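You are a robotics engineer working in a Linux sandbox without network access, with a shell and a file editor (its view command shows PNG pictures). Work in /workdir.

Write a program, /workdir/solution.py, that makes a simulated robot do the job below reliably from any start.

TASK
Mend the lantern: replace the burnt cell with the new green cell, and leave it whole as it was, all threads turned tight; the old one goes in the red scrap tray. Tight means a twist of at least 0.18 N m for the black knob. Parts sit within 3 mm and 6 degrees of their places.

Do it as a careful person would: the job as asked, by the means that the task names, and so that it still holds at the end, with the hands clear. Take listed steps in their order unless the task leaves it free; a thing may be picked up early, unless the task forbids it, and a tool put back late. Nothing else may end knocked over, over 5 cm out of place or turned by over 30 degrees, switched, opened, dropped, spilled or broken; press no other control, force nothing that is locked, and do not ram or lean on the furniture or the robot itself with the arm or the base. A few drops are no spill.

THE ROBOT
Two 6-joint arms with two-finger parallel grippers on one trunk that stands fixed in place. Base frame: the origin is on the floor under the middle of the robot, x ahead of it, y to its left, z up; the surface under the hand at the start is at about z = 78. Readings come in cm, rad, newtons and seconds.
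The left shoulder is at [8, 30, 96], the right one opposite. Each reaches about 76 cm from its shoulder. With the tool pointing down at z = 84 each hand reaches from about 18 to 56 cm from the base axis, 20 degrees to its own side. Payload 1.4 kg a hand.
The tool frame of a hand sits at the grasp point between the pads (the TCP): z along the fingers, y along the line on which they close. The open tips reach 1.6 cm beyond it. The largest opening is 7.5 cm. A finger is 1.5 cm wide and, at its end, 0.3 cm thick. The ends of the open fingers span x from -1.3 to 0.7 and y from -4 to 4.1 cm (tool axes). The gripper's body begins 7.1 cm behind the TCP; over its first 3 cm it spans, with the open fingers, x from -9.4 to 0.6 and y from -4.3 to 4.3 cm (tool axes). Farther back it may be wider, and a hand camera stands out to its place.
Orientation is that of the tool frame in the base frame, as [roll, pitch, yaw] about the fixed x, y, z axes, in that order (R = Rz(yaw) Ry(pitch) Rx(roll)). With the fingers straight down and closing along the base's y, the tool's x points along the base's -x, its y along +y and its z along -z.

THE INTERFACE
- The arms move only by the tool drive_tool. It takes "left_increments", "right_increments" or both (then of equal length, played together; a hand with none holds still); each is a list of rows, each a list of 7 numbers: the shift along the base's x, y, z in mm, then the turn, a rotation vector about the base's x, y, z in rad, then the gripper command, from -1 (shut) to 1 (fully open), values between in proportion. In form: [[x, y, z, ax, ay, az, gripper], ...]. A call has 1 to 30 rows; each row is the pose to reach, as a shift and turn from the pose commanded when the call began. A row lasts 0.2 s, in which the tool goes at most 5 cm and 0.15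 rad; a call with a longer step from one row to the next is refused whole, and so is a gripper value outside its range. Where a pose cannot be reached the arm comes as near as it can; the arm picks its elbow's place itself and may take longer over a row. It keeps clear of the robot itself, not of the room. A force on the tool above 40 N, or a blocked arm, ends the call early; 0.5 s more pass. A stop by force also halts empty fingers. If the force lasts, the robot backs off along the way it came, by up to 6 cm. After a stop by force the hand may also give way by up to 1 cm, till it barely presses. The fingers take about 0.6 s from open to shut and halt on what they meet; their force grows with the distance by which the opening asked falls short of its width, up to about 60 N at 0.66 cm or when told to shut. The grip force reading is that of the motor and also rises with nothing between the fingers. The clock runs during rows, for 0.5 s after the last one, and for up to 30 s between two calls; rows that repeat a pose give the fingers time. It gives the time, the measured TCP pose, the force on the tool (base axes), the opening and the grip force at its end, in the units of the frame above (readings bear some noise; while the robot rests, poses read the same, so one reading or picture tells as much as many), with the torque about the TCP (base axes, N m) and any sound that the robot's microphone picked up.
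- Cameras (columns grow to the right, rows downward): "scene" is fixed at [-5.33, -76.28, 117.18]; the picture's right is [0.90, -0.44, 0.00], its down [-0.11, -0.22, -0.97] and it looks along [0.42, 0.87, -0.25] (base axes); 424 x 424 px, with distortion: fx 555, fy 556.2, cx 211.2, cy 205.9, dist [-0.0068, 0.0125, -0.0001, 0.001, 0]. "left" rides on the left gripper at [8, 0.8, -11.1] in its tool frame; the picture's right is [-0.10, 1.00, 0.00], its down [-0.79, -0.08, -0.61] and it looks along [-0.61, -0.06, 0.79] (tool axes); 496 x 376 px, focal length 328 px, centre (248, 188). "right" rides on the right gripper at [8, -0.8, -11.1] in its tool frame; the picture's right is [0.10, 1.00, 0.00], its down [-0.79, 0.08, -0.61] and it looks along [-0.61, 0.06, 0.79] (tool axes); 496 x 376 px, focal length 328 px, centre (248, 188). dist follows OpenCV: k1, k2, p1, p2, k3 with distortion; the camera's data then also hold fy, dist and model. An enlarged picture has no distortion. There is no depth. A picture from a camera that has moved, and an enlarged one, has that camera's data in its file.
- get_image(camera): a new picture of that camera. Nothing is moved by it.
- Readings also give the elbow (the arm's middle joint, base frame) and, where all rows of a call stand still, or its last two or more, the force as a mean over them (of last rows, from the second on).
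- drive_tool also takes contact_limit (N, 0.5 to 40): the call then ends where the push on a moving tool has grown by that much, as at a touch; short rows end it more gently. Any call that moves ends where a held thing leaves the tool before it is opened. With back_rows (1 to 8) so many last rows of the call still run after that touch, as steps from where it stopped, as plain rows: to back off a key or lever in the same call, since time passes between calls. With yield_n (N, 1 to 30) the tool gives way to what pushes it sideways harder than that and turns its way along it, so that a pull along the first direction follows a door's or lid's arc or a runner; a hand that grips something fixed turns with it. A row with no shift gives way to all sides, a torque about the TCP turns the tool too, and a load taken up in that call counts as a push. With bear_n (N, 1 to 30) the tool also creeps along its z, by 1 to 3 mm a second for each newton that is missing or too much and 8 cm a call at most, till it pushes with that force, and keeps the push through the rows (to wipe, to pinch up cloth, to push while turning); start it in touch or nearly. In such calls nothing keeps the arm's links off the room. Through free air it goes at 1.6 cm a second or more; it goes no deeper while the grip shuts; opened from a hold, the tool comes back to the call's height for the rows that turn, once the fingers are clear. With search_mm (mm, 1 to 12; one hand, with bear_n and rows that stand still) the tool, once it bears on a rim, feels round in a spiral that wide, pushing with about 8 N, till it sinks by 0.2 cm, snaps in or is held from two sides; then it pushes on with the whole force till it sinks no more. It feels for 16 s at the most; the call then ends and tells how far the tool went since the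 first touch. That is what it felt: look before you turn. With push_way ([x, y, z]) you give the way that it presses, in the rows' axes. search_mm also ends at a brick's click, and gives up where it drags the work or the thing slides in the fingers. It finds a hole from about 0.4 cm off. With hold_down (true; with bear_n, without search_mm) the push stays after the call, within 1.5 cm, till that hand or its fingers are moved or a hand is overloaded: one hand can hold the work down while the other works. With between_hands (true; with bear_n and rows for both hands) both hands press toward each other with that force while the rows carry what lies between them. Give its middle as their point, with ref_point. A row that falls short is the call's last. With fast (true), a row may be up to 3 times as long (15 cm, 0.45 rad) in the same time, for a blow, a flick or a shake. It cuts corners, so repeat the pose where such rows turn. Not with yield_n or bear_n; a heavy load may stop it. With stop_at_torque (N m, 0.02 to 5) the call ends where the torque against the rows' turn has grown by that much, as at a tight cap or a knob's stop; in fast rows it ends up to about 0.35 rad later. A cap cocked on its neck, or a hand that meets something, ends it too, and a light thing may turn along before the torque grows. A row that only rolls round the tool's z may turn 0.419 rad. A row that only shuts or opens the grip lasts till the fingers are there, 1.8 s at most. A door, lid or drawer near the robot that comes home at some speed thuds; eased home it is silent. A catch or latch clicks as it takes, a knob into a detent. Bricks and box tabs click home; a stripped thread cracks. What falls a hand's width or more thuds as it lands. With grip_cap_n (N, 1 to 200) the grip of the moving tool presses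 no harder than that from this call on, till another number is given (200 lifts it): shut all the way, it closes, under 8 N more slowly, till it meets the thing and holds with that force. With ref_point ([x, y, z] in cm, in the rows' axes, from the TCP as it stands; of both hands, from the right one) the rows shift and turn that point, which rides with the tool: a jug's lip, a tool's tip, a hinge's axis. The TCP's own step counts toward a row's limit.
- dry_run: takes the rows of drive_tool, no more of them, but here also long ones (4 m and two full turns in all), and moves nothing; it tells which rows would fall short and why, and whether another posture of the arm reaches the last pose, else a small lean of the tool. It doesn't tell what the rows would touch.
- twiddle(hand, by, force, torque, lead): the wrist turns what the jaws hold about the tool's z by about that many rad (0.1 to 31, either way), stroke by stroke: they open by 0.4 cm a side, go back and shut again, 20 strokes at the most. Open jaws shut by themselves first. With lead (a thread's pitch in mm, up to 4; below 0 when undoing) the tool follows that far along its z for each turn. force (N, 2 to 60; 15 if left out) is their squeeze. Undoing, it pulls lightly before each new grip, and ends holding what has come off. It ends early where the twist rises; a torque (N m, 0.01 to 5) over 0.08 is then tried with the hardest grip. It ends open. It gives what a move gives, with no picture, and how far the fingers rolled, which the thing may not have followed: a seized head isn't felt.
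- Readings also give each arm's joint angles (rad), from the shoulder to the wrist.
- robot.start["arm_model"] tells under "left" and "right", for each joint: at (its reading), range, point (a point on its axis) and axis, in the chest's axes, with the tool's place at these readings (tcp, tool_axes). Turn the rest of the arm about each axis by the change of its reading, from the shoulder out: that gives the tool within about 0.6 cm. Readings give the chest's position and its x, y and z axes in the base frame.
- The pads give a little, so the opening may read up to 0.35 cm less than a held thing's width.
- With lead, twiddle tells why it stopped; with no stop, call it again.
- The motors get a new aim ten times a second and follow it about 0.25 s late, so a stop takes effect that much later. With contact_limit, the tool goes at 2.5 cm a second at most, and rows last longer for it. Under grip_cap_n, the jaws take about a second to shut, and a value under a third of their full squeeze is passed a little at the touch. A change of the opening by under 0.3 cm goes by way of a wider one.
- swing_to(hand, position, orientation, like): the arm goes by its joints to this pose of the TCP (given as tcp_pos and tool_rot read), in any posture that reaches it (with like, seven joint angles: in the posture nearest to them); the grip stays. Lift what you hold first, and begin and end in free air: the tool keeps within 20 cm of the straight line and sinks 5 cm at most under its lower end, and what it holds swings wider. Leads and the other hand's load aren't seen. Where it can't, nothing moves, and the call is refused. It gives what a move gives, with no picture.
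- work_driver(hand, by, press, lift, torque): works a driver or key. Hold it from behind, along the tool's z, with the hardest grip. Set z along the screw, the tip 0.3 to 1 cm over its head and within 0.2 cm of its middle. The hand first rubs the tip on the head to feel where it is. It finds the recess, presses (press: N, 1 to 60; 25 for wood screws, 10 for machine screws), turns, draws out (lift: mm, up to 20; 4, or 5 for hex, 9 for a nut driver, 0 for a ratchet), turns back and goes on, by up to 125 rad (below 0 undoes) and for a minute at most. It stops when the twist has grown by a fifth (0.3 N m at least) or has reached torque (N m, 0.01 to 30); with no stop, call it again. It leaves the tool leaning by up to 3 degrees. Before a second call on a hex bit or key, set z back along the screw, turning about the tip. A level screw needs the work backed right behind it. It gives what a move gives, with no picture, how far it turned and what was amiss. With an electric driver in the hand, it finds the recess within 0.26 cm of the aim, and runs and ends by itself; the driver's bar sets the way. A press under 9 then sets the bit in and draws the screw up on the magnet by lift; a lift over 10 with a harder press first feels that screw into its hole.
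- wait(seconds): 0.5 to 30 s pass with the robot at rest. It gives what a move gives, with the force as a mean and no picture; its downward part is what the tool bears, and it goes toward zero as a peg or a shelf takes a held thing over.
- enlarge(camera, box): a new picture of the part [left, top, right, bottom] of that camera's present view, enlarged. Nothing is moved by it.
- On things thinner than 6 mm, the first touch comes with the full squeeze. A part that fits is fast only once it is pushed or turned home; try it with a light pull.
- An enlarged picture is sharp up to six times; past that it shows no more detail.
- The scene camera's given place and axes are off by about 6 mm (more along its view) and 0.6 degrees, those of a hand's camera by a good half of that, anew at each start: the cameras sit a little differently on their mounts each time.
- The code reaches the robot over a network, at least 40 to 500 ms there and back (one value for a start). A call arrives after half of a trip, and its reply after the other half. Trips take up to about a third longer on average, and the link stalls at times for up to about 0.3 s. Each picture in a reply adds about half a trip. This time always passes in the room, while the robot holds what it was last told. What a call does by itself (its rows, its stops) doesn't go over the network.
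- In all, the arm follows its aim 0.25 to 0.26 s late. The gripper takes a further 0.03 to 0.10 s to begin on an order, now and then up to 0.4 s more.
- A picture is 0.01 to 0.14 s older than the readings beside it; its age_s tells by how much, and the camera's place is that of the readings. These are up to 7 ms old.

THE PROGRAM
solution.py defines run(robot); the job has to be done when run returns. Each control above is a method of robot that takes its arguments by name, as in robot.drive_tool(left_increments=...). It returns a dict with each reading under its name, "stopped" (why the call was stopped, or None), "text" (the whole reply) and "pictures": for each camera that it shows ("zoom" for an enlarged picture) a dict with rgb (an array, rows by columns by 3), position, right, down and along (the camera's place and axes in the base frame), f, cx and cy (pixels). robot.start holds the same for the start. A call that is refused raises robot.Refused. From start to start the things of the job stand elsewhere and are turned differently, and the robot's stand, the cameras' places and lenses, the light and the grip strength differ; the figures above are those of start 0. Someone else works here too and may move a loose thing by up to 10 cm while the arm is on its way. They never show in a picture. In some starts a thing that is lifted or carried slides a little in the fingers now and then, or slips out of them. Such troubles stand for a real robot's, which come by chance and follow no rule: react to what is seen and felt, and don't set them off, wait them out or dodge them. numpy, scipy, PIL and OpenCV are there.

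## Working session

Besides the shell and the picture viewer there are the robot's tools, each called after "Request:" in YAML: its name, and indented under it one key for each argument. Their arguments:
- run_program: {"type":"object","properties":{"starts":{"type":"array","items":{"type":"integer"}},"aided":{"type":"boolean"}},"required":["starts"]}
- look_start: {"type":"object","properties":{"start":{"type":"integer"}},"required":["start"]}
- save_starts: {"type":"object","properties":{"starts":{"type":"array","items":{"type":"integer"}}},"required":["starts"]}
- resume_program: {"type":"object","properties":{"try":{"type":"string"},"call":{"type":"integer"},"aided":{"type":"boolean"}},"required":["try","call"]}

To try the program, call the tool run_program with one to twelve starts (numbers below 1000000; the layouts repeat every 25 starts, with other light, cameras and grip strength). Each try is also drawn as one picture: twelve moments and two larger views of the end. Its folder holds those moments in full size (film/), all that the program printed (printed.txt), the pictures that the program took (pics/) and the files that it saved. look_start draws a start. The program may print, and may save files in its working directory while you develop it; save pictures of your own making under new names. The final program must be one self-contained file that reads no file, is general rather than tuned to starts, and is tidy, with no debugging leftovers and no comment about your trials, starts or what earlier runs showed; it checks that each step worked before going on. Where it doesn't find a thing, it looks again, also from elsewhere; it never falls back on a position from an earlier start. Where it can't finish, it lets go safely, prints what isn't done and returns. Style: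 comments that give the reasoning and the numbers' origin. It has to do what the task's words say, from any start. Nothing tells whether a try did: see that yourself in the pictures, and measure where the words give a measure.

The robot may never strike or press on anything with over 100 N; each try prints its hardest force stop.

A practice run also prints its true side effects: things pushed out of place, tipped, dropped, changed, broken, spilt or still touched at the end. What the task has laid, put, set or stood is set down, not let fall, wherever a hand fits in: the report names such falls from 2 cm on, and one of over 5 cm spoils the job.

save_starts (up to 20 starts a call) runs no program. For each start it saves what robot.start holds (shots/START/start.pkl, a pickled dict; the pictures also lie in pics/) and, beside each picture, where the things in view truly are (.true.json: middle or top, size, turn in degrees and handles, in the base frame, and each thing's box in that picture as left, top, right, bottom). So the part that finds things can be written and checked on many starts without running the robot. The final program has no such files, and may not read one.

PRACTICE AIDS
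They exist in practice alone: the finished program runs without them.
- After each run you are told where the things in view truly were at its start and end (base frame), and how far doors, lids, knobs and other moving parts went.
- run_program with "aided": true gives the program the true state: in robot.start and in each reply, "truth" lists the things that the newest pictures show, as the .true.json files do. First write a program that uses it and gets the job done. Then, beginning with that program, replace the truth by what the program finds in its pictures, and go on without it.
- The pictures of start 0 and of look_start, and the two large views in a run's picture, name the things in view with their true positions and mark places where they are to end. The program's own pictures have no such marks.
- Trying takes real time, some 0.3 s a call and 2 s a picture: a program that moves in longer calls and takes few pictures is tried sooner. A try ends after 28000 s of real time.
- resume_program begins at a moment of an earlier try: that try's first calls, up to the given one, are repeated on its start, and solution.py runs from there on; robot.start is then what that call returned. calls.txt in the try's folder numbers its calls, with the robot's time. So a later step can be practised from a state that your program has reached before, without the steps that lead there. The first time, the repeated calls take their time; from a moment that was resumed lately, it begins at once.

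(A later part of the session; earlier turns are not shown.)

```bash
cd /workdir; ls; wc -l src/*; ls runs | tail -20; cat build.py
```

```text
all010.pkl
all010b.pkl
an1.py
an2.py
build.py
cv.sh
d1.py
d2.py
d3.py
d4.py
d5.py
d6.py
d7.py
ed.py
kin.py
m.png
m0.png
m1.png
m2.png
mock.py
mont.py
nv.sh
ov.sh
pics
runs
shots
sim2.py
sn.sh
solution.py
src
src_old
start0
t1.py
t10.py
t11.py
t12.py
t2.py
t3.py
t4.py
t5.py
t6.py
t7.py
t8.py
t9.py
tab.py
util.py
   296 src/arm.py
    36 src/arm0.py
    91 src/arm1.py
    87 src/dev.py
    19 src/devlog.py
   107 src/ex1.py
    17 src/ex2.py
    10 src/ex3.py
    99 src/geo.py
   865 src/job.py
    22 src/parts.py
   117 src/vis0.py
   258 src/vision.py
  2024 total
010_start8
012_start0
012_start1
012_start3
012_start5
013_start0
013_start1
013_start3
013_start5
014_start0
014_start3
015_start0
015_start13
015_start3
016_start0
016_start1
016_start10
016_start19
016_start3
016_start5
import sys,re
out=''
cp=[a for a in sys.argv[1:] if a.endswith('.pkl')]
for f in [a for a in sys.argv[1:] if a not in cp]:
    s=open('src/'+f+'.py').read()
    s=re.sub(r'^from (geo|vis0|vision|arm|devlog|parts|job) import \*\n','',s,flags=re.M)
    out+=s.strip('\n')+'\n\n\n'
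if cp:
    import pickle;print('resume at call',pickle.load(open(cp[0],'rb'))['n']);out=out.replace('RESUME=None','RESUME=pickle.loads(%r)'%open(cp[0],'rb').read())
open('solution.py','w').write(out.rstrip('\n')+'\n')
```

```bash
cd /workdir; cat src/geo.py src/vision.py
```

```text
from collections import namedtuple
from itertools import product

import cv2
import numpy as np
from scipy.spatial.transform import Rotation

UP = np.array([0.0, 0.0, 1.0])
DEG = np.pi / 180


def unit(v):
    return v / np.linalg.norm(v)


def rot(v):
    """Rotation matrix of a rotation vector."""
    return cv2.Rodrigues(np.array(v, float))[0]


def rotvec(R):
    return Rotation.from_matrix(R).as_rotvec()


def turn(degrees):
    """Rotation about the vertical, anticlockwise from above."""
    return rot(UP * np.radians(degrees))


def swing(a, b):
    """Rotation vector of the shortest turn from direction a to direction b."""
    c = np.cross(a, b)
    s = np.linalg.norm(c)
    return c * (np.arctan2(s, a @ b) / s) if s > 1e-9 else np.zeros(3)


def angle(a, b):
    return np.degrees(np.linalg.norm(swing(unit(a), unit(b))))


def wrap(degrees):
    return (degrees + 180.0) % 360.0 - 180.0


def heading(v):
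    return np.degrees(np.arctan2(v[1], v[0]))


def at(xy, z):
    return np.array([xy[0], xy[1], z], float)


def across(axis):
    """Two unit vectors square to an axis."""
    e = unit(np.cross(axis, [0.0, 1.0, 0.0] if abs(axis[1]) < 0.9 else [1.0, 0.0, 0.0]))
    return e, np.cross(axis, e)


class Pose:
    """A rigid placement: x -> R x + p."""

    def __init__(self, p=(0, 0, 0), R=np.eye(3)):
        self.p, self.R = np.array(p, float), np.array(R, float)

    def __call__(self, x):
        return np.asarray(x, float) @ self.R.T + self.p

    def __matmul__(self, other):
        return Pose(self(other.p), self.R @ other.R)

    def inv(self):
        return Pose(-self.R.T @ self.p, self.R.T)

    @property
    def axis(self):
        return self.R[:, 2]

    def shifted(self, d):
        return Pose(self.p + d, self.R)

    def raised(self, h):
        """Slid along its own axis."""
        return self.shifted(self.axis * h)

    def turned(self, R, about):
        return Pose(about + R @ (self.p - about), R @ self.R)

    def toward(self, other, share):
        return Pose(self.p + (other.p - self.p) * share,
                    rot(rotvec(other.R @ self.R.T) * share) @ self.R)


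def line(poses, step):
    """Poses along the straight lines between these, at most so many cm and 0.11 rad apart."""
    rows = []
    for a, b in zip(poses, poses[1:]):
        n = int(max(np.linalg.norm(b.p - a.p) / step, np.linalg.norm(rotvec(b.R @ a.R.T)) / 0.11)) + 1
        rows += [a.toward(b, (k + 1) / n) for k in range(n)]
    return rows
from geo import *

# ------------------------------------------------------------------------------------------------
# Seeing. Everything that is handled is round, so it is modelled as a stack of cones, and its pose
# is found by laying the stack's outline on the edges in a picture.
# ------------------------------------------------------------------------------------------------

# look: what tells its edge from the surroundings ("green", "dark", "any" contrast, or None for
# none); shaded: its edges also show against its own colour; bore: radius of an opening at its top.
Cone = namedtuple("Cone", "z0 z1 r0 r1 look shaded bore", defaults=(False, 0.0))
NEAR = 4  # px; so near to where an edge belongs, any contrast is taken for it


def lifted(cones, h):
    return [c._replace(z0=c.z0 + h, z1=c.z1 + h) for c in cones]


def looking(cones, look):
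    return [c._replace(look=look) for c in cones]


class Thing:
    def __init__(self, name, cones, pose=None):
        self.name, self.cones, self.pose = name, cones, pose

    def placed(self, pose):
        return Thing(self.name, self.cones, pose)

    @property
    def height(self):
        return max(c.z1 for c in self.cones)

    @property
    def radius(self):
        return max(max(c.r0, c.r1) for c in self.cones)

    def distance(self, points):
        """How far points are from it, with each cone taken for a cylinder."""
        x = self.pose.inv()(points)
        out, z = np.hypot(x[:, 0], x[:, 1]), x[:, 2]
        return np.min([np.hypot(np.maximum(out - max(c.r0, c.r1), 0), z - z.clip(c.z0, c.z1)) for c in self.cones], 0)

    def hides(self, eye, points, look=None):
        """Which lines of sight pass through it (through its cones of one look, if that is given)."""
        inverse = self.pose.inv()
        o = inverse(eye)
        d = inverse(points) - o
        dz = np.where(np.abs(d[:, 2]) < 1e-6, 1e-6, d[:, 2])
        hidden = np.zeros(len(points), bool)
        for c in self.cones:
            if look and c.look != look:
                continue
            t0, t1 = (c.z0 - o[2]) / dz, (c.z1 - o[2]) / dz
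            near, far = np.maximum(np.minimum(t0, t1), 0), np.minimum(np.maximum(t0, t1), 1)
            # A t^2 + 2 B t + C is negative where the line is inside the cone.
            taper = (c.r1 - c.r0) / (c.z1 - c.z0)
            r, dr = c.r0 + taper * (o[2] - c.z0), taper * d[:, 2]
            A, B, C = (d[:, :2] ** 2).sum(1) - dr ** 2, d[:, :2] @ o[:2] - r * dr, o[:2] @ o[:2] - r ** 2
            deepest = np.clip(-B / np.where(np.abs(A) < 1e-9, 1e-9, A), near, np.maximum(near, far))
            inside = np.min([A * t * t + 2 * B * t + C for t in (near, far, deepest)], 0) < 0
            hidden |= (near < far) & inside & (np.hypot(*(o[:2] + t1[:, None] * d[:, :2]).T) >= c.bore)
        return hidden

    def outline(self, eye, others=(), shading=False, step=0.2):
        """Points of its outline as seen from the eye, their outward normals, and their looks."""
        o = self.pose.inv()(eye)
        rows, owners = [], []
        for c in self.cones:
            if c.look is None:
                continue
            for r, z in ((c.r0, c.z0), (c.r1, c.z1)):
                a = np.linspace(0, 2 * np.pi, max(16, int(2 * np.pi * r / step)), endpoint=False)
                out = np.c_[np.cos(a), np.sin(a), 0 * a]
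                rows.append(np.c_[out * r + UP * z, np.cross(UP, out), out])
            grazing = (c.r0 + (c.r1 - c.r0) * (o[2] - c.z0) / (c.z1 - c.z0)) / np.hypot(*o[:2])
            n = int((c.z1 - c.z0) / step)
            for side in (-1, 1) if abs(grazing) < 1 and n else ():
                a = np.arctan2(o[1], o[0]) + side * np.arccos(grazing)
                out = np.array([np.cos(a), np.sin(a), 0])
                low, high = out * c.r0 + UP * c.z0, out * c.r1 + UP * c.z1
                line = low + np.outer((np.arange(n) + 0.5) / n, high - low)
                rows.append(np.c_[line, np.tile(np.r_[unit(high - low), out], (n, 1))])
            owners += [c] * (sum(map(len, rows)) - len(owners))
        rows, looks = np.vstack(rows), np.array([c.look for c in owners])
        points, along, out = self.pose(rows[:, :3]), rows[:, 3:6] @ self.pose.R.T, rows[:, 6:] @ self.pose.R.T
        normals = np.cross(points - eye, along)
        normals *= (np.sign((normals * out).sum(1) + 1e-12) / np.linalg.norm(normals, axis=1))[:, None]
        # An edge shows if nothing stands before it; before its own colour it shows by shading only.
        keep, inner = np.ones(len(points), bool), np.zeros(len(points), bool)
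        behind = eye + 3 * (points + 0.1 * normals - eye)
        for thing in (self, *others):
            keep &= ~thing.hides(eye, points + 0.02 * normals)
            for look in set(looks):
                inner |= (looks == look) & thing.hides(eye, behind, look)
        keep &= ~inner | [shading and c.shaded for c in owners]
        return points[keep], normals[keep], np.where(inner, "shade", looks)[keep]


class View:
    """A picture with its camera; pose is where the camera is believed to be, read where it is told to be."""

    def __init__(self, picture):
        u, _, v = np.linalg.svd(np.array([picture["right"], picture["down"], picture["along"]], float).T)
        self.pose = self.read = Pose(picture["position"], u @ v)
        self.f = np.array([picture["f"], picture.get("fy", picture["f"])], float)
        self.centre = np.array([picture["cx"], picture["cy"]]) - 0.5  # counted from a pixel's middle
        self.rgb = np.asarray(picture["rgb"], np.float32)
        self.h, self.w = self.rgb.shape[:2]
        if "dist" in picture:
            lens = np.vstack([np.c_[np.diag(self.f), self.centre], [0, 0, 1]])
            self.rgb = cv2.undistort(self.rgb, lens, np.array(picture["dist"], float))
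        self.covered = np.zeros((self.h, self.w), np.uint8)  # by the gripper itself
        self.sharp = cv2.GaussianBlur(self.rgb, (0, 0), 0.5)
        # Ratios and logarithms, so that the light's strength drops out; the added constants keep
        # the grain of dark pixels down. A clear edge is a step of 0.2 to 0.5 in any of them.
        soft = cv2.GaussianBlur(self.rgb, (0, 0), 0.8)
        r, g, b = np.moveaxis(soft, 2, 0)
        light = soft.mean(2) + 15
        self.maps = {"green": (g - (r + b) / 2) / light, "red": (r - np.maximum(g, b)) / light,
                     "dark": -0.45 * np.log(soft.max(2) + 12), "any": 0.3 * np.log(soft + 12)}

    def project(self, points, pose=None):
        pose = pose or self.pose
        x = (np.asarray(points) - pose.p) @ pose.R
        return x[..., :2] / np.maximum(x[..., 2:], 1e-3) * self.f + self.centre

    def ray(self, uv):
        return np.concatenate([(uv - self.centre) / self.f, np.ones(uv.shape[:-1] + (1,))], -1) @ self.pose.R.T

    def shows(self, uv):
        inside = ((uv > 3) & (uv < [self.w - 4, self.h - 4])).all(-1)
        u, v = np.moveaxis(np.where(inside[..., None], uv, 0).round().astype(int), -1, 0)
        return inside & (self.covered[v, u] == 0)

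    def sample(self, image, uv):
        uv = np.clip(uv, -1, 1e4).astype(np.float32)
        return cv2.remap(image, uv[..., 0], uv[..., 1], cv2.INTER_LINEAR, borderMode=cv2.BORDER_REPLICATE)

    def value(self, look, points):
        """How much the picture has that look where these points show."""
        return self.sample(self.maps[look], self.project(points)[None])[0]

    def step(self, look, inner, outer):
        """How much more the picture has that look at the inner than at the outer pixels."""
        image = self.maps["any" if look == "shade" else look]
        change = self.sample(image, inner) - self.sample(image, outer)
        return np.linalg.norm(change, axis=2) if image.ndim == 3 else change

    def edges(self, uv, normals, looks, reach):
        """Along each normal, how far off (px) the nearest clear edge of that look lies, and its strength."""
        shifts = np.arange(-reach - 1, reach + 1.01, 0.5)
        offsets, strength = np.zeros(len(uv)), np.zeros(len(uv))
        for look in set(looks):
            mine = looks == look
            n = normals[mine, None]
            lines = [uv[mine, None] + shifts[:, None] * n + aside * n[..., ::-1] * [1, -1] for aside in (-1.5, 0, 1.5)]
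            steps, plain = (np.mean([self.step(kind, line - n, line + n) for line in lines], 0) for kind in (look, "any"))
            if reach <= NEAR:
                steps = np.maximum(steps, plain / 2)
            best = np.argmax(np.minimum(steps, 0.25 + 0.2 * steps) * np.exp(-0.5 * (shifts / reach) ** 2), 1)
            # The maps aren't linear in the light and would shift the edge; the plain colours don't.
            slope = np.linalg.norm(sum(self.sample(self.sharp, line - n) - self.sample(self.sharp, line + n)
                                       for line in lines), axis=2)
            peak = np.argmax(slope * (np.abs(shifts - shifts[best, None]) <= 1.5), 1).clip(1, len(shifts) - 2)
            rows = np.arange(len(peak))
            a, b, c = (slope[rows, peak + k] for k in (-1, 0, 1))
            offsets[mine] = shifts[peak] + 0.5 * np.clip((a - c) / np.minimum(2 * (a - 2 * b + c), -1e-6), -1, 1)
            strength[mine] = steps[rows, best]
        return offsets, strength

    def outline(self, thing, others, shading=False):
        """The part of a thing's outline that is in the picture."""
        points, normals, looks = thing.outline(self.pose.p, others, shading)
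        shown = self.shows(self.project(points))
        return points[shown], normals[shown], looks[shown]

    def match(self, points, normals, looks, margin):
        """Scores, from 0 to 1, of many outlines (rows): the contrast between just inside and just outside."""
        inner, outer = (self.project(points + side * margin * normals) for side in (-1, 1))
        seen = self.shows(inner) & self.shows(outer)
        total = sum((np.clip(self.step(look, inner[:, looks == look], outer[:, looks == look]) / 0.2, 0, 1)
                     * seen[:, looks == look]).sum(1) for look in set(looks))
        return total / np.maximum(seen.sum(1), 0.7 * len(looks) + 1)

    def fit(self, thing, others, spread, aside=None):
        """The thing's pose in this picture, and the share of its outline that is then found on edges.

        spread: how far off the pose it has may be: ahead, aside and up (cm), in pitch and roll (degrees).
        """
        up = thing.pose.axis
        ahead = unit(np.cross(self.pose.R[:, 0] if aside is None else aside, up))
        axes, spread = np.array([ahead, np.cross(up, ahead), up]), np.array(spread) * [1, 1, 1, DEG, DEG]
        points, normals, looks = self.outline(thing, others)
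        if len(points) < 12:
            return thing.pose, 0.0
        # Things nearby offer wrong edges, so the fit starts from the pose it has and from the best
        # few of a grid of shifts, and the best ending is kept.
        margin = max(0.1, spread[:3].max() / 4)
        grid = np.array(list(product(*(np.arange(-n, n + 1) * margin for n in (2 * spread[:3] / margin).astype(int)))))
        some = slice(None, None, len(points) // 100 + 1)
        score = self.match(points[some] + (grid @ axes)[:, None], normals[some], looks[some], margin)
        score *= np.exp(-0.03 * ((grid / spread[:3]) ** 2).sum(1))
        starts = [np.zeros(3)] + [shift for shift in peaks(grid, score, 2.5 * margin, 2) if shift.any()]
        reach = 1.5 * margin * self.f[0] / np.linalg.norm(points.mean(0) - self.pose.p)
        return max((self.refine(thing, others, axes, spread, shift, reach) for shift in starts), key=lambda r: r[0])[1:]

    def refine(self, thing, others, axes, spread, shift, first_reach):
        middle = UP * (thing.height + min(c.z0 for c in thing.cones)) / 2
        pose, tilts = thing.pose.shifted(shift @ axes), axes[[1, 0]]
        for reach in np.r_[np.geomspace(np.clip(first_reach, 5, 14), 3, 4), 2.5, 2.5]:
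            points, normals, looks = self.outline(thing.placed(pose), others, reach <= NEAR)
            if np.sum(looks != "shade") < 12:
                return -np.inf, thing.pose, 0.0
            uv = self.project(points)
            ways = (normals @ self.pose.R)[:, :2]
            flat = np.linalg.norm(ways, axis=1)
            offsets, strength = self.edges(uv, ways / flat[:, None], looks, reach)
            pixels_per_cm = self.f[0] / ((points - self.pose.p) @ self.pose.axis) / flat
            J = np.c_[normals @ axes.T, np.cross(points - pose(middle), normals) @ tilts.T] * pixels_per_cm[:, None]
            gone = np.r_[axes @ (pose(middle) - thing.pose(middle)), tilts @ swing(thing.pose.axis, pose.axis)]
            change = robust(J, offsets, strength, spread, gone, reach)
            pose = pose.turned(rot(change[3:] @ tilts), pose(middle)).shifted(change[:3] @ axes)
        miss, found = np.abs(offsets - J @ change), strength > 0.07
        merit = np.mean(found * np.exp(-0.5 * miss ** 2)) - 0.005 * np.sum(((gone + change) / spread) ** 2)
        return merit, pose, np.mean((found & (miss < 1.3))[looks != "shade"])

    def search(self, thing, feet, margin):
        """The few of many places on one level where the thing, standing upright, suits the picture best."""
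        eye = self.pose.p
        feet = feet[self.shows(self.project(feet + UP * thing.height / 2))]
        if not len(feet):
            return []
        # One outline serves for all places, once it is turned to face the camera.
        away = feet[:, :2] - eye[:2]
        distance = np.linalg.norm(away, axis=1)
        points, normals, looks = thing.placed(Pose()).outline(
            np.array([-np.median(distance), 0, eye[2] - feet[0, 2]]), step=thing.radius / 4)
        ahead = np.c_[away / distance[:, None], np.zeros(len(feet))]
        axes = np.stack([ahead, np.cross(UP, ahead), np.tile(UP, (len(feet), 1))], 1)
        return peaks(feet, self.match(feet[:, None] + points @ axes, normals @ axes, looks, margin), 2 * thing.radius, 4, 0.45)


def peaks(places, score, apart, count, least=0.0):
    found = []
    while len(found) < count and score.max() > least:
        found.append(places[np.argmax(score)])
        score = score * (np.linalg.norm(places - found[-1], axis=1) > apart)
    return found


def robust(J, offsets, strength, spread, gone, reach):
    """Least squares for edge offsets (px), with faint and stray edges weighted down."""
    change, prior = np.zeros(J.shape[1]), np.diag(spread ** -2.0)
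    for scale in (reach, reach / 2, max(0.6, reach / 4), max(0.5, reach / 5)):
        # Neighbouring edge points err together, so each counts as if it were 2 px off.
        weight = np.clip((strength - 0.03) / 0.08, 0, 1) / (1 + ((offsets - J @ change) / scale) ** 2) ** 2 / 4
        change = np.linalg.solve(J.T @ (J * weight[:, None]) + prior, J.T @ (weight * offsets) - prior @ gone)
    return change
```

```bash
cd /workdir; cat src/parts.py src/arm.py src/dev.py
```

```text
from vision import *

# ------------------------------------------------------------------------------------------------
# The parts, in cm from each one's own foot. These are the lantern's measures, taken from close-up
# pictures; a rounded edge is drawn a little short, as it shows.
# ------------------------------------------------------------------------------------------------

BOARD_Z = 78.8  # top of the rework board
BODY = [Cone(0, 0.3, 3.6, 3.6, "green"), Cone(0.3, 0.6, 3.6, 2.99, "green"), Cone(0.6, 4.68, 2.99, 2.99, "green", True),
        Cone(4.68, 5.0, 2.7, 2.62, "green", bore=2.5)]
ROD = [Cone(5.0, 13.7, 0.3, 0.3, "any"), Cone(13.7, 14.68, 0.275, 0.275, "any"), Cone(14.68, 14.8, 0.275, 0.19, "any")]
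TOWER = [Cone(0.03, 2.78, 2.99, 2.99, "green", True), Cone(2.78, 7.0, 2.7, 2.7, None)]  # with the clear globe on it
HAT = [Cone(0, 0.3, 2.4, 2.4, None), Cone(0.3, 0.5, 3.5, 3.5, "green"), Cone(0.5, 1.15, 3.5, 1.2, "green"),
       Cone(1.15, 2.23, 1.2, 1.2, "green", True)]
KNOB = [Cone(0, 1.42, 1.39, 1.39, "dark", True), Cone(1.42, 1.6, 1.39, 0.5, "dark")]
GREEN_CELL = [Cone(0.03, 5.5, 0.9, 0.9, "green"), Cone(5.5, 6.1, 0.9, 0.9, None), Cone(6.1, 6.35, 0.9, 0.9, "green")]
ANY_CELL = [Cone(0.03, 6.35, 0.9, 0.9, "any")]
ROD_TOP = 14.8
WELL = np.array([1.45, 0, 0.45])  # a cell's foot in the lantern; the other well lies opposite
BUTTON = np.array([3.15, 0, 2.45])  # middle of the black button on the body's side
TRAY_FLOOR, TRAY_RIM = 0.4, 3.5  # above the board
PITCH = 0.1  # of the knob's thread, which is 6 turns long
from parts import *

# ------------------------------------------------------------------------------------------------
# The arm. Its readings come from the motors and put the tool some degrees off, so the true pose is
# reckoned from the joints and from a set of errors that is learnt by looking at the lantern.
# Its joints stick, so each is aimed past its goal by as much as it has been found to trail.
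# ------------------------------------------------------------------------------------------------

REAL_JOINTS = [0, 1, 3, 4, 5, 6]  # the third of the seven that are listed never moves
# The errors: joint offsets (rad); flex of the big and the wrist joints (rad per N m); height (cm)
# and tilt of the stand; the camera's mount (cm, rad); and, learnt with them, the lantern's x and y.
OFFSET, FLEX, STAND, MOUNT, SPOT = slice(0, 6), slice(6, 8), slice(8, 11), slice(11, 17), slice(17, 19)
# Means and spreads as measured on this type of arm. The first joint's offset only turns the whole
# scene, so it is held at nothing.
ERROR_MEAN = np.r_[np.zeros(6), 0.05 * DEG, 1.4 * DEG, 0.5, 0.3 * DEG, 1.2 * DEG, np.zeros(8)]
ERROR_SPREAD = np.r_[np.array([0.01, 1.5, 1.5, 5, 3, 4, 0.1, 0.6]) * DEG,
                     1.5, DEG, DEG, 0.25, 0.25, 0.35, [0.4 * DEG] * 3, 50, 50]
PLAY = np.array([0.22, 0.05, 0.05, 0.1, 0.12, 0.12]) * DEG  # half the backlash, measured by reversing
STIFFNESS = np.array([80, 80, 80, 10, 10, 10.0])  # N m per rad by which a motor is short of its aim
FRICTION = np.array([8, 18, 18, 14, 14, 14]) * 1e-3  # rad by which a moving motor trails its aim
# Corners of a finger's outline as the camera sees it (tool axes, y from the pad), and the lowest
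# corner of the fingertips when the tool leans back.
FINGER = np.array([[0.3, 1.1, -1.8], [0.63, 0.18, 1.6], [0.38, 0, 1.6], [-0.82, -0.02, 1.38], [-3.7, 0.08, -2.2]])
TIP = np.array([0.5, 0, 1.6])
# Balls (x, y, z, radius) that fill the gripper's body, its camera and the wrist, and one finger.
HAND_BALLS = np.array([(x, y, -9.6, 3) for x in (-2, -6.6) for y in (-3.5, 0, 3.5)]
                      + [(8.6, 0.8, -12, 3), (3.5, 0, -12, 2.5), (-4.4, 0, -13, 4), (-6, 0, -17, 5), (-4.4, 0, -24, 5)])
FINGER_BALLS = np.array([(-0.2, 0.3, 1, 0.7), (-1, 0.7, -1, 1.3), (-1.8, 1.2, -3.5, 2), (-3, 1.5, -6, 2.5)])


class Trouble(Exception):
    """A step didn't go as planned."""


class Chain:
    """The kinematics of an arm, as its motors know them."""

    def __init__(self, model, chest):
        self.zero, self.range = (np.array(model[k])[REAL_JOINTS] for k in ("at", "range"))
        self.points = chest(np.array(model["point"])[REAL_JOINTS])
        self.axes = np.array([unit(chest.R @ a) for a in np.array(model["axis"])[REAL_JOINTS]])
        u, _, v = np.linalg.svd(np.array(model["tool_axes"]).T)
        self.tool = chest @ Pose(model["tcp"], u @ v)

    def forward(self, q):
        """Tool pose, Jacobian, and a point on each joint's axis."""
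        R, t, points, axes = np.eye(3), np.zeros(3), np.zeros((6, 3)), np.zeros((6, 3))
        for j in range(6):
            points[j], axes[j] = R @ self.points[j] + t, R @ self.axes[j]
            R = R @ rot(self.axes[j] * (q[j] - self.zero[j]))
            t = points[j] - R @ self.points[j]
        tool = Pose(t, R) @ self.tool
        return tool, np.vstack([np.cross(axes, tool.p - points).T, axes.T]), points

    def inverse(self, goal, q):
        """Joint angles near q for a pose, and by how much (about cm) they miss it."""
        weight = np.array([1, 1, 1, 20, 20, 20.0])
        for _ in range(30):
            tool, J, _ = self.forward(q)
            miss = np.r_[goal.p - tool.p, rotvec(goal.R @ tool.R.T)] * weight
            if np.linalg.norm(miss) < 1e-3:
                break
            J = J * weight[:, None]
            step = np.linalg.solve(J.T @ J + 0.05 * np.eye(6), J.T @ miss)
            q = np.clip(q + step * min(1, 0.4 / np.abs(step).max()), *self.range.T)
        return q, np.linalg.norm(miss)

    def loads(self, q, press):
        """Joint torques (N m) from the links' weight, and those it takes to press down with the tool."""
        tool, J, p = self.forward(q)
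        centres = np.array([p[0], (p[1] + p[2]) / 2, (p[2] + p[3]) / 2, (p[3] + p[4]) / 2, p[5], tool([-3.5, 0, -9])])
        kg = np.array([0, 1.4, 1.0, 0.45, 0.4, 0.6])  # estimates; the learnt flex makes up for their scale
        moments = np.array([kg[j:] @ (centres[j:] - p[j]) for j in range(6)]) / 100
        return (np.cross(moments, -9.81 * UP) * J[3:].T).sum(1), -J[2] * press / 100


class Hand:
    def __init__(self, robot, side, start):
        self.robot, self.side = robot, side
        self.chain = Chain(start["arm_model"][side], Pose(start["chest position"], np.array(start["chest axes"]).T))
        self.shoulder = self.chain.points[0]
        self.q = self.posture = np.array(start[side + "_joint angles"])[REAL_JOINTS]
        self.errors, self.cov = ERROR_MEAN.copy(), np.diag(ERROR_SPREAD ** 2)
        self.drag = np.array([-FRICTION, FRICTION])  # when moving down and up
        self.slack, self.press, self.jaws = np.zeros(6), 0.0, 1.0
        self.take(start)
        self.command = self.read
        self.wide = View(start["pictures"][side])
        self.bracket = self.read.inv() @ self.wide.read

    def take(self, reply):
        side = self.side
        self.reply, self.gap, self.twist = reply, reply[side + "_finger_gap"], reply[side + "_ft_torque"][2]
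        self.read = Pose(reply[side + "_tcp_pos"], Rotation.from_euler("xyz", reply[side + "_tool_rot"]).as_matrix())
        # The joints are worked out from the read pose, so that a command made from them has no bias.
        q = self.chain.inverse(self.read, np.array(reply[side + "_joint angles"])[REAL_JOINTS])[0]
        self.slack = np.clip(self.slack + self.q - q, -PLAY, PLAY)
        self.q = q

    # Where the tool truly is

    def stand(self, errors):
        dz, *tilt = errors[STAND]
        return Pose(UP * dz).turned(rot([*tilt, 0]), self.shoulder + UP * dz)

    def bend(self, q, press, errors):
        weight, pressing = self.chain.loads(q, press)
        return errors[OFFSET] + np.repeat(errors[FLEX], 3) * (weight - pressing)

    def tool(self, errors=None):
        errors = self.errors if errors is None else errors
        return self.stand(errors) @ self.chain.forward(self.q + self.slack + self.bend(self.q, self.press, errors))[0]

    def motors(self, goal, q, press=0.0):
        """Motor angles for a true pose, and how far (rad) they keep from the limits; below 0 it's out of reach."""
        for _ in range(2):
            bend = self.bend(q, press, self.errors)
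            links, miss = self.chain.inverse(self.stand(self.errors).inv() @ goal, q + bend)
            q = links - bend
        # The wrist's pitch is kept from its last 8 degrees, where the gripper nears the forearm.
        low, high = self.chain.range.T
        return q, np.min([q - low, high - [0, 0, 0, 0.14, 0, 0] - q]) - 10 * miss

    def reaches(self, *goals):
        return all(self.motors(goal, self.posture)[1] > 0.03 for goal in goals)

    def balls(self, gap):
        fingers = FINGER_BALLS + [0, gap / 2, 0, 0]
        return np.vstack([HAND_BALLS, fingers, fingers * [1, -1, 1, 1]])

    def aimed(self, point, yaw, lean, what=TIP):
        """Tool pose that puts a point of the tool there; yaw counts from the way that leads from the shoulder."""
        R = turn(heading(point - self.shoulder) + yaw) @ rot([0, -lean * DEG, 0]) @ np.diag([-1.0, 1, -1])
        return Pose(point - R @ what, R)

    # Moving

    def send(self, commands, **options):
        """Plays motor-side poses as rows. Tells whether they ran to their end."""
        rows, last = [], self.command
        for goal in commands:
            steps = max(np.linalg.norm(goal.p - last.p) / 5, np.linalg.norm(rotvec(goal.R @ last.R.T)) / 0.15)
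            n = int(steps / (2.9 if options.get("fast") else 0.97)) + 1
            rows += [last.toward(goal, (k + 1) / n) for k in range(n)]
            last = goal
        for first in range(0, len(rows), 30):
            part, origin = rows[first:first + 30], self.command
            increments = [[*map(float, (r.p - origin.p) * 10), *map(float, rotvec(r.R @ origin.R.T)), self.jaws]
                          for r in part]
            self.take(self.robot.drive_tool(**{self.side + "_increments": increments}, **options))
            self.command = self.read if self.reply["stopped"] else part[-1]
            if self.reply["stopped"]:
                return False
        return True

    def follow(self, goals, press=0.0, rest=2, **options):
        """Takes the true tool through these poses, pressing down with so many N."""
        before = self.q
        q, way, commands = self.q + self.slack, np.zeros(6), []
        for goal in goals:
            wanted, spare = self.motors(goal, q, press)
            if spare < -3:
                raise Trouble(f"the {self.side} arm cannot reach {goal.p.round(1)}")
            # A joint is neither started nor reversed for less than the 1.5 mrad that a slip takes it;
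            # one that is to stay is aimed at the middle of its dead band.
            moves = (np.abs(wanted - q) > 0.0015) | ((wanted - q) * way > 0)
            way, q = np.where(moves, np.sign(wanted - q), way), np.where(moves, wanted, q)
            aim = np.where(way == 0, before + self.drag.mean(0), q + way * PLAY + np.where(way > 0, *self.drag[::-1]))
            commands.append(self.chain.forward(aim + self.chain.loads(q, press)[1] / STIFFNESS)[0])
        free, self.press = not (press or self.press), press
        done = self.send(commands + commands[-1:] * rest, **options)
        if not done and "stop_at_torque" not in options:
            raise Trouble(f"the arm was stopped: {self.reply['stopped']}")
        if done and free:
            for j in np.flatnonzero((self.q - before) * way > 0.003):
                k = int(way[j] > 0)
                self.drag[k, j] += 0.6 * np.clip(aim[j] - self.q[j] - self.drag[k, j], -0.006, 0.006)
            self.drag = np.clip(self.drag, [-1.7 * FRICTION, 0.3 * FRICTION], [-0.3 * FRICTION, 1.7 * FRICTION])
        return done

    def go(self, *goals, step=3.0, **options):
        """Straight from pose to pose, at so many cm a row, and slower at the end."""
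        rows = line([self.tool(), *goals], step)
        if len(rows) > 2:
            rows[-1:] = [rows[-2].toward(rows[-1], share) for share in (0.6, 0.9, 1)]
        return self.follow(rows, **options)

    def settle(self, goal, within=0.12, tries=2):
        """Goes to a pose, and again if stick and slip left the tool more than so many cm off."""
        for _ in range(tries):
            here = self.tool()
            if np.linalg.norm((here.p - goal.p) * [1, 1, 0.5]) < within and angle(here.axis, goal.axis) < 1:
                break
            self.go(goal, step=1.5)

    def relax(self):
        """Stops pushing, and stays where it is."""
        self.press = 0.0
        self.send([self.chain.forward(self.q + self.drag.mean(0))[0]])

    def open(self, gap):
        self.jaws = float(np.clip(gap / 3.75 - 1, -1, 1))
        self.send([self.command])

    def shut(self, force):
        self.jaws = -1.0
        self.send([self.command], grip_cap_n=force)

    # Looking and learning

    @staticmethod
    def mounted(errors):
        return Pose(errors[MOUNT][:3], rot(errors[MOUNT][3:]))

    @property
    def eye(self):
        """The camera's pose in the tool's frame."""
        return self.bracket @ self.mounted(self.errors)

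    def camera(self, view, errors):
        # An enlarged picture has axes of its own, but the mount's error is the same.
        return self.tool(errors) @ self.bracket @ self.mounted(errors) @ (self.read @ self.bracket).inv() @ view.read

    def look(self, point=None, radius=None):
        """A picture, or an enlarged one of so many cm round a point."""
        tool, wide = self.tool(), self.wide
        if point is None:
            picture = self.robot.get_image(camera=self.side)["pictures"][self.side]
        else:
            camera, size = tool @ self.eye, np.array([wide.w, wide.h])
            box = size * np.clip(2 * radius * wide.f[0] / np.linalg.norm(point - camera.p) / wide.h, 1 / 6, 1)
            corner = np.clip(wide.project(point, camera) - box / 2, 0, size - box)
            box = np.r_[corner, corner + box].astype(int).tolist()
            picture = self.robot.enlarge(camera=self.side, box=box)["pictures"]["zoom"]
        view = View(picture)
        view.pose = self.camera(view, self.errors)
        # The fingers and the gripper's front, drawn 1.5 mm too large, are masked out.
        finger = np.array([(0.8, -0.15, 1.8), (-1, -0.15, 1.6), (0.8, 0.4, 1.8), (0.9, -0.2, -6), (0.9, 3.2, -6),
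                           (-9, -0.2, -6)]) + [0, self.gap / 2, 0]
        for shape in (finger, finger * [1, -1, 1], list(product((0.9, -9.4), (-7, 7), [-6]))):
            cv2.fillConvexPoly(view.covered, cv2.convexHull(view.project(tool(shape)).round().astype(np.int32)), 1)
        return view

    def learn(self, miss):
        """Iterated Kalman update; miss(errors) is a residual in units of its own spread."""
        x, prior = self.errors.copy(), self.errors
        for _ in range(2):
            r = miss(x)
            J = np.array([miss(x + e * 1e-4) - r for e in np.eye(len(x))]).T / 1e-4
            gain = self.cov @ J.T @ np.linalg.inv(J @ self.cov @ J.T + np.eye(len(r)))
            x = prior - gain @ (r + J @ (prior - x))
        self.errors, self.cov = x, self.cov - gain @ J @ self.cov

    def learn_mount(self, view):
        """Finds how the camera sits from where the open fingers show. Tells whether they were found."""
        points, ways = [], []
        for side in (-1, 1):
            corners = (FINGER + [0, self.gap / 2, 0]) * [1, side, 1]
            for a, b, n in zip(corners, corners[1:], (12, 3, 6, 12)):
                points.append(np.linspace(a, b, n + 2)[1:-1])
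                ways.append(np.tile(unit(a - b) * side, (n, 1)))
        points, ways = np.vstack(points), np.vstack(ways)

        def pixels(mount, shift=0.0):
            return view.project(points + shift, self.bracket @ Pose(mount[:3], rot(mount[3:])))

        mount = self.errors[MOUNT].copy()
        for reach in (16, 12, 8, 5, 3, 2):
            uv = pixels(mount)
            normals = (pixels(mount, ways * 0.01) - uv)[:, ::-1] * [1, -1]
            normals /= np.linalg.norm(normals, axis=1)[:, None]
            offsets, strength = view.edges(uv, normals, np.full(len(uv), "dark"), reach)
            J = np.array([((pixels(mount + e * 1e-4) - uv) * normals).sum(1) / 1e-4 for e in np.eye(6)]).T
            change = robust(J, offsets, strength, 2 * ERROR_SPREAD[MOUNT], mount, reach)
            mount += change
        good = (np.abs(offsets - J @ change) < 0.7) & (strength > 0.08)
        found = min(side.mean() for side in np.split(good, 2)) > 0.55
        if found:
            self.learn(lambda x: ((pixels(x[MOUNT]) - uv) * normals).sum(1)[good] - offsets[good])
        return found

    def learn_upright(self, view, pose, height):
        """Learns from the lantern, seen with this pose, which in truth stands upright on the board."""
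        seen = view.pose.inv() @ pose

        def miss(errors):  # a fit is good to 1 mm at the height where most is seen, and to 0.3 degrees
            found = self.camera(view, errors) @ seen
            return np.r_[(found(UP * height) - at(errors[SPOT], BOARD_Z + height)) / 0.1, found.axis[:2] / (0.3 * DEG)]

        self.learn(miss)
        view.pose = self.camera(view, self.errors)
        return view.pose @ seen

    def doubt_spot(self, spread):
        """The lantern may have moved by so many cm."""
        self.cov[SPOT, SPOT] += np.eye(2) * spread ** 2
from job import *
import pickle, time, traceback
np.set_printoptions(precision=2,suppress=True,linewidth=220)
J=[None];LAST={}
def note(*a):
    with open('notes.txt','a') as f: print(*a,file=f)
def plain(v): return (v.p,v.R) if isinstance(v,Pose) else v
def dump(**d):
    with open('log.pkl','ab') as f: pickle.dump({k:plain(v) for k,v in d.items()},f)
SHORT={'black knob':'K','lantern body':'B','lantern hat':'H','lantern globe':'G','light tower':'T','green cell':'gc','burnt cell':'bc','red scrap tray':'tray'}
def tru(*names):
    ts=[t for t in LAST.get('truth') or [] if t['name'] in SHORT and 'centre' in t and (not names or SHORT[t['name']] in names)]
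    return ' | '.join(f"{SHORT[t['name']]} {' '.join('%g'%x for x in t['centre'])} y{t.get('yaw',0):g}"+(f" t{t['tilt']}" if t.get('tilt') else '') for t in ts)
class Spy:
    def __init__(s,robot): s.r=robot;s.start=robot.start;s.Refused=robot.Refused;s.n=0
    def __getattr__(s,name):
        def call(**kw):
            r=getattr(s.r,name)(**kw);s.n+=1
            if name!='drive_tool': LAST['truth']=r.get('truth');LAST['n']=s.n
            else:
                extra=[x for x in r['text'].split('\n') if x and not x.startswith(('left_','right_','chest','t:','left joints','right joints'))]
                if extra or r['stopped']: note('   !!',s.n,r['stopped'],extra)
            return r
        return call
def wrap_method(cls,name,before=None,after=None):
    f=getattr(cls,name)
    def g(self,*a,**k):
        if before: before(self,*a,**k)
        r=f(self,*a,**k)
        if after: after(self,r,*a,**k)
        return r
    setattr(cls,name,g)
def hook():
    def after_follow(h,r,goals,press=0,**k):
        T=h.tool();g=goals[-1];e=T.p-g.p;a=ahead(g)
        note('      mv',h.robot.n,'t',h.reply['t'],'tip',T(TIP)-UP*BOARD_Z,'err',np.array([e@a,e@np.cross(UP,a),e[2]]),np.degrees(rotvec(T.R@g.R.T)).round(1),'P',press,'F',np.array(h.reply[h.side+'_wrist_force']).round(0),'Tz',h.twist,'gap',h.gap)
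    wrap_method(Hand,'follow',after=after_follow)
    def after_look(h,v,*a,**k):
        j=J[0];v.n=LAST['n']
        dump(kind='look',side=h.side,n=v.n,r={k:x for k,x in h.reply.items() if k not in('pictures','arm_model')},tool=h.tool(),pose=v.pose,errors=h.errors.copy(),truth=LAST['truth'])
    wrap_method(Hand,'look',after=after_look)
    wrap_method(Hand,'shut',after=lambda h,r,f:note('    shut',f,h.gap,h.reply['left_grip_force']))
    def after_fit(v,r,thing,others,spread,aside=None):
        p=r[0];m=UP*thing.height/2
        note('    fit',getattr(v,'n',0),thing.name,'sp',spread[0],'share %.2f'%r[1],'foot',p.p-UP*BOARD_Z,'tilt',np.degrees(p.axis[:2]).round(1),'moved',p(m)-thing.pose(m))
        dump(kind='fit',n=getattr(v,'n',0),name=thing.name,cones=[tuple(c) for c in thing.cones],prior=thing.pose,found=p,share=r[1],view=v.pose,spread=spread,aside=aside,others=[(o.name,[tuple(c) for c in o.cones],plain(o.pose)) for o in others])
    wrap_method(View,'fit',after=after_fit)
    def state(j,r,*a,**k):
        rel=j.body.inv()(j.pose(j.held).p) if j.held else ''
        note('   = rel',rel,'head %.0f'%heading(j.body.R[:,0]),'||',tru())
    wrap_method(Bench,'see_lantern',after=state);wrap_method(Bench,'see_part',after=lambda j,r,p,d:p.where!='lantern' and state(j,r))
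    wrap_method(Bench,'see_held',after=lambda j,r,*a:note('   = held',j.in_hand.p,'pitch %.1f'%(angle(j.in_hand.axis,-UP)-j.lean),'||',tru()))
    def fmt(x): return x.name if isinstance(x,Thing) else ('%.1f'%x if isinstance(x,float) else '' if isinstance(x,(View,Pose)) else x)
    for n in 'find take lift lower let_go set_down park fetch line_up insert straddle regrip shift_lantern recover'.split():
        wrap_method(Job,n,before=lambda j,*a,n=n,**k:note('  >',n,*map(fmt,a)))
    for n in 'see_button see_wells see_tray seat_miss knob_comes_off way_in tray_place'.split():
        wrap_method(Job,n,after=lambda j,r,*a,n=n,**k:note('  <',n,r,*map(fmt,a),'rise %.2f'%j.rise))
    wrap_method(Job,'plan_strokes',after=lambda j,r:note('  < span',j.span,j.knob.lean,np.degrees(j.hand.errors[:8]),j.hand.errors[8],j.hand.errors[11:14]))
    f=Trouble.__init__
    def init(s,*a): f(s,*a);note(' ## TROUBLE',*a)
    Trouble.__init__=init
    def attempt(j,step,f=Job.attempt):
        k=j.done=getattr(j,'done',-1)+1
        if not(RESUME and k<RESUME['k']): note('STEP',k,j.steps()[k][0],'call',j.robot.n,'t',j.hand.reply['t'],'real %.0f'%(time.time()-T0))
        if RESUME and k<RESUME['k']: return
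        save(j,k);f(j,step)
    Job.attempt=attempt
    wrap_method(Job,'__init__',after=lambda j,r,robot:(J.__setitem__(0,j),RESUME and restore(j)))
def pack(o):
    return {k:('P',v.p,v.R) if isinstance(v,Pose) else ('N',v.name) if isinstance(v,Part) else ('V',v) for k,v in o.__dict__.items() if k not in('robot','hand','chain','wide','reply','cones','parts','done','mouth','grip','width','force')}
def save(j,k):
    st={a:b for a,b in j.robot.start.items() if a not in('pictures','truth')};st['pictures']={'left':{a:b for a,b in j.robot.start['pictures']['left'].items() if a!='rgb'}}
    pickle.dump(dict(k=k,n=j.robot.n,start=st,hand=pack(j.hand),job=pack(j),parts=[pack(p) for p in j.parts]),open(f'cp_{k}.pkl','wb'))
def restore(j):
    P={p.name:p for p in j.parts};j.robot.n=RESUME['n']
    for o,d in[(j.hand,RESUME['hand']),(j,RESUME['job'])]+list(zip(j.parts,RESUME['parts'])):
        for k,v in d.items(): setattr(o,k,Pose(*v[1:]) if v[0]=='P' else P[v[1]] if v[0]=='N' else v[1])
RESUME=None
T0=time.time();run0=run
def run(robot):
    hook()
    spy=Spy(robot)
    if RESUME: spy.start=RESUME['start'];spy.start['pictures']['left']['rgb']=np.zeros((376,496,3),np.uint8)
    try: run0(spy)
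    except Exception:
        note(traceback.format_exc());print(traceback.format_exc()[-600:])
    note('END t',J[0].hand.reply['t'],'real %.0f'%(time.time()-T0))
```

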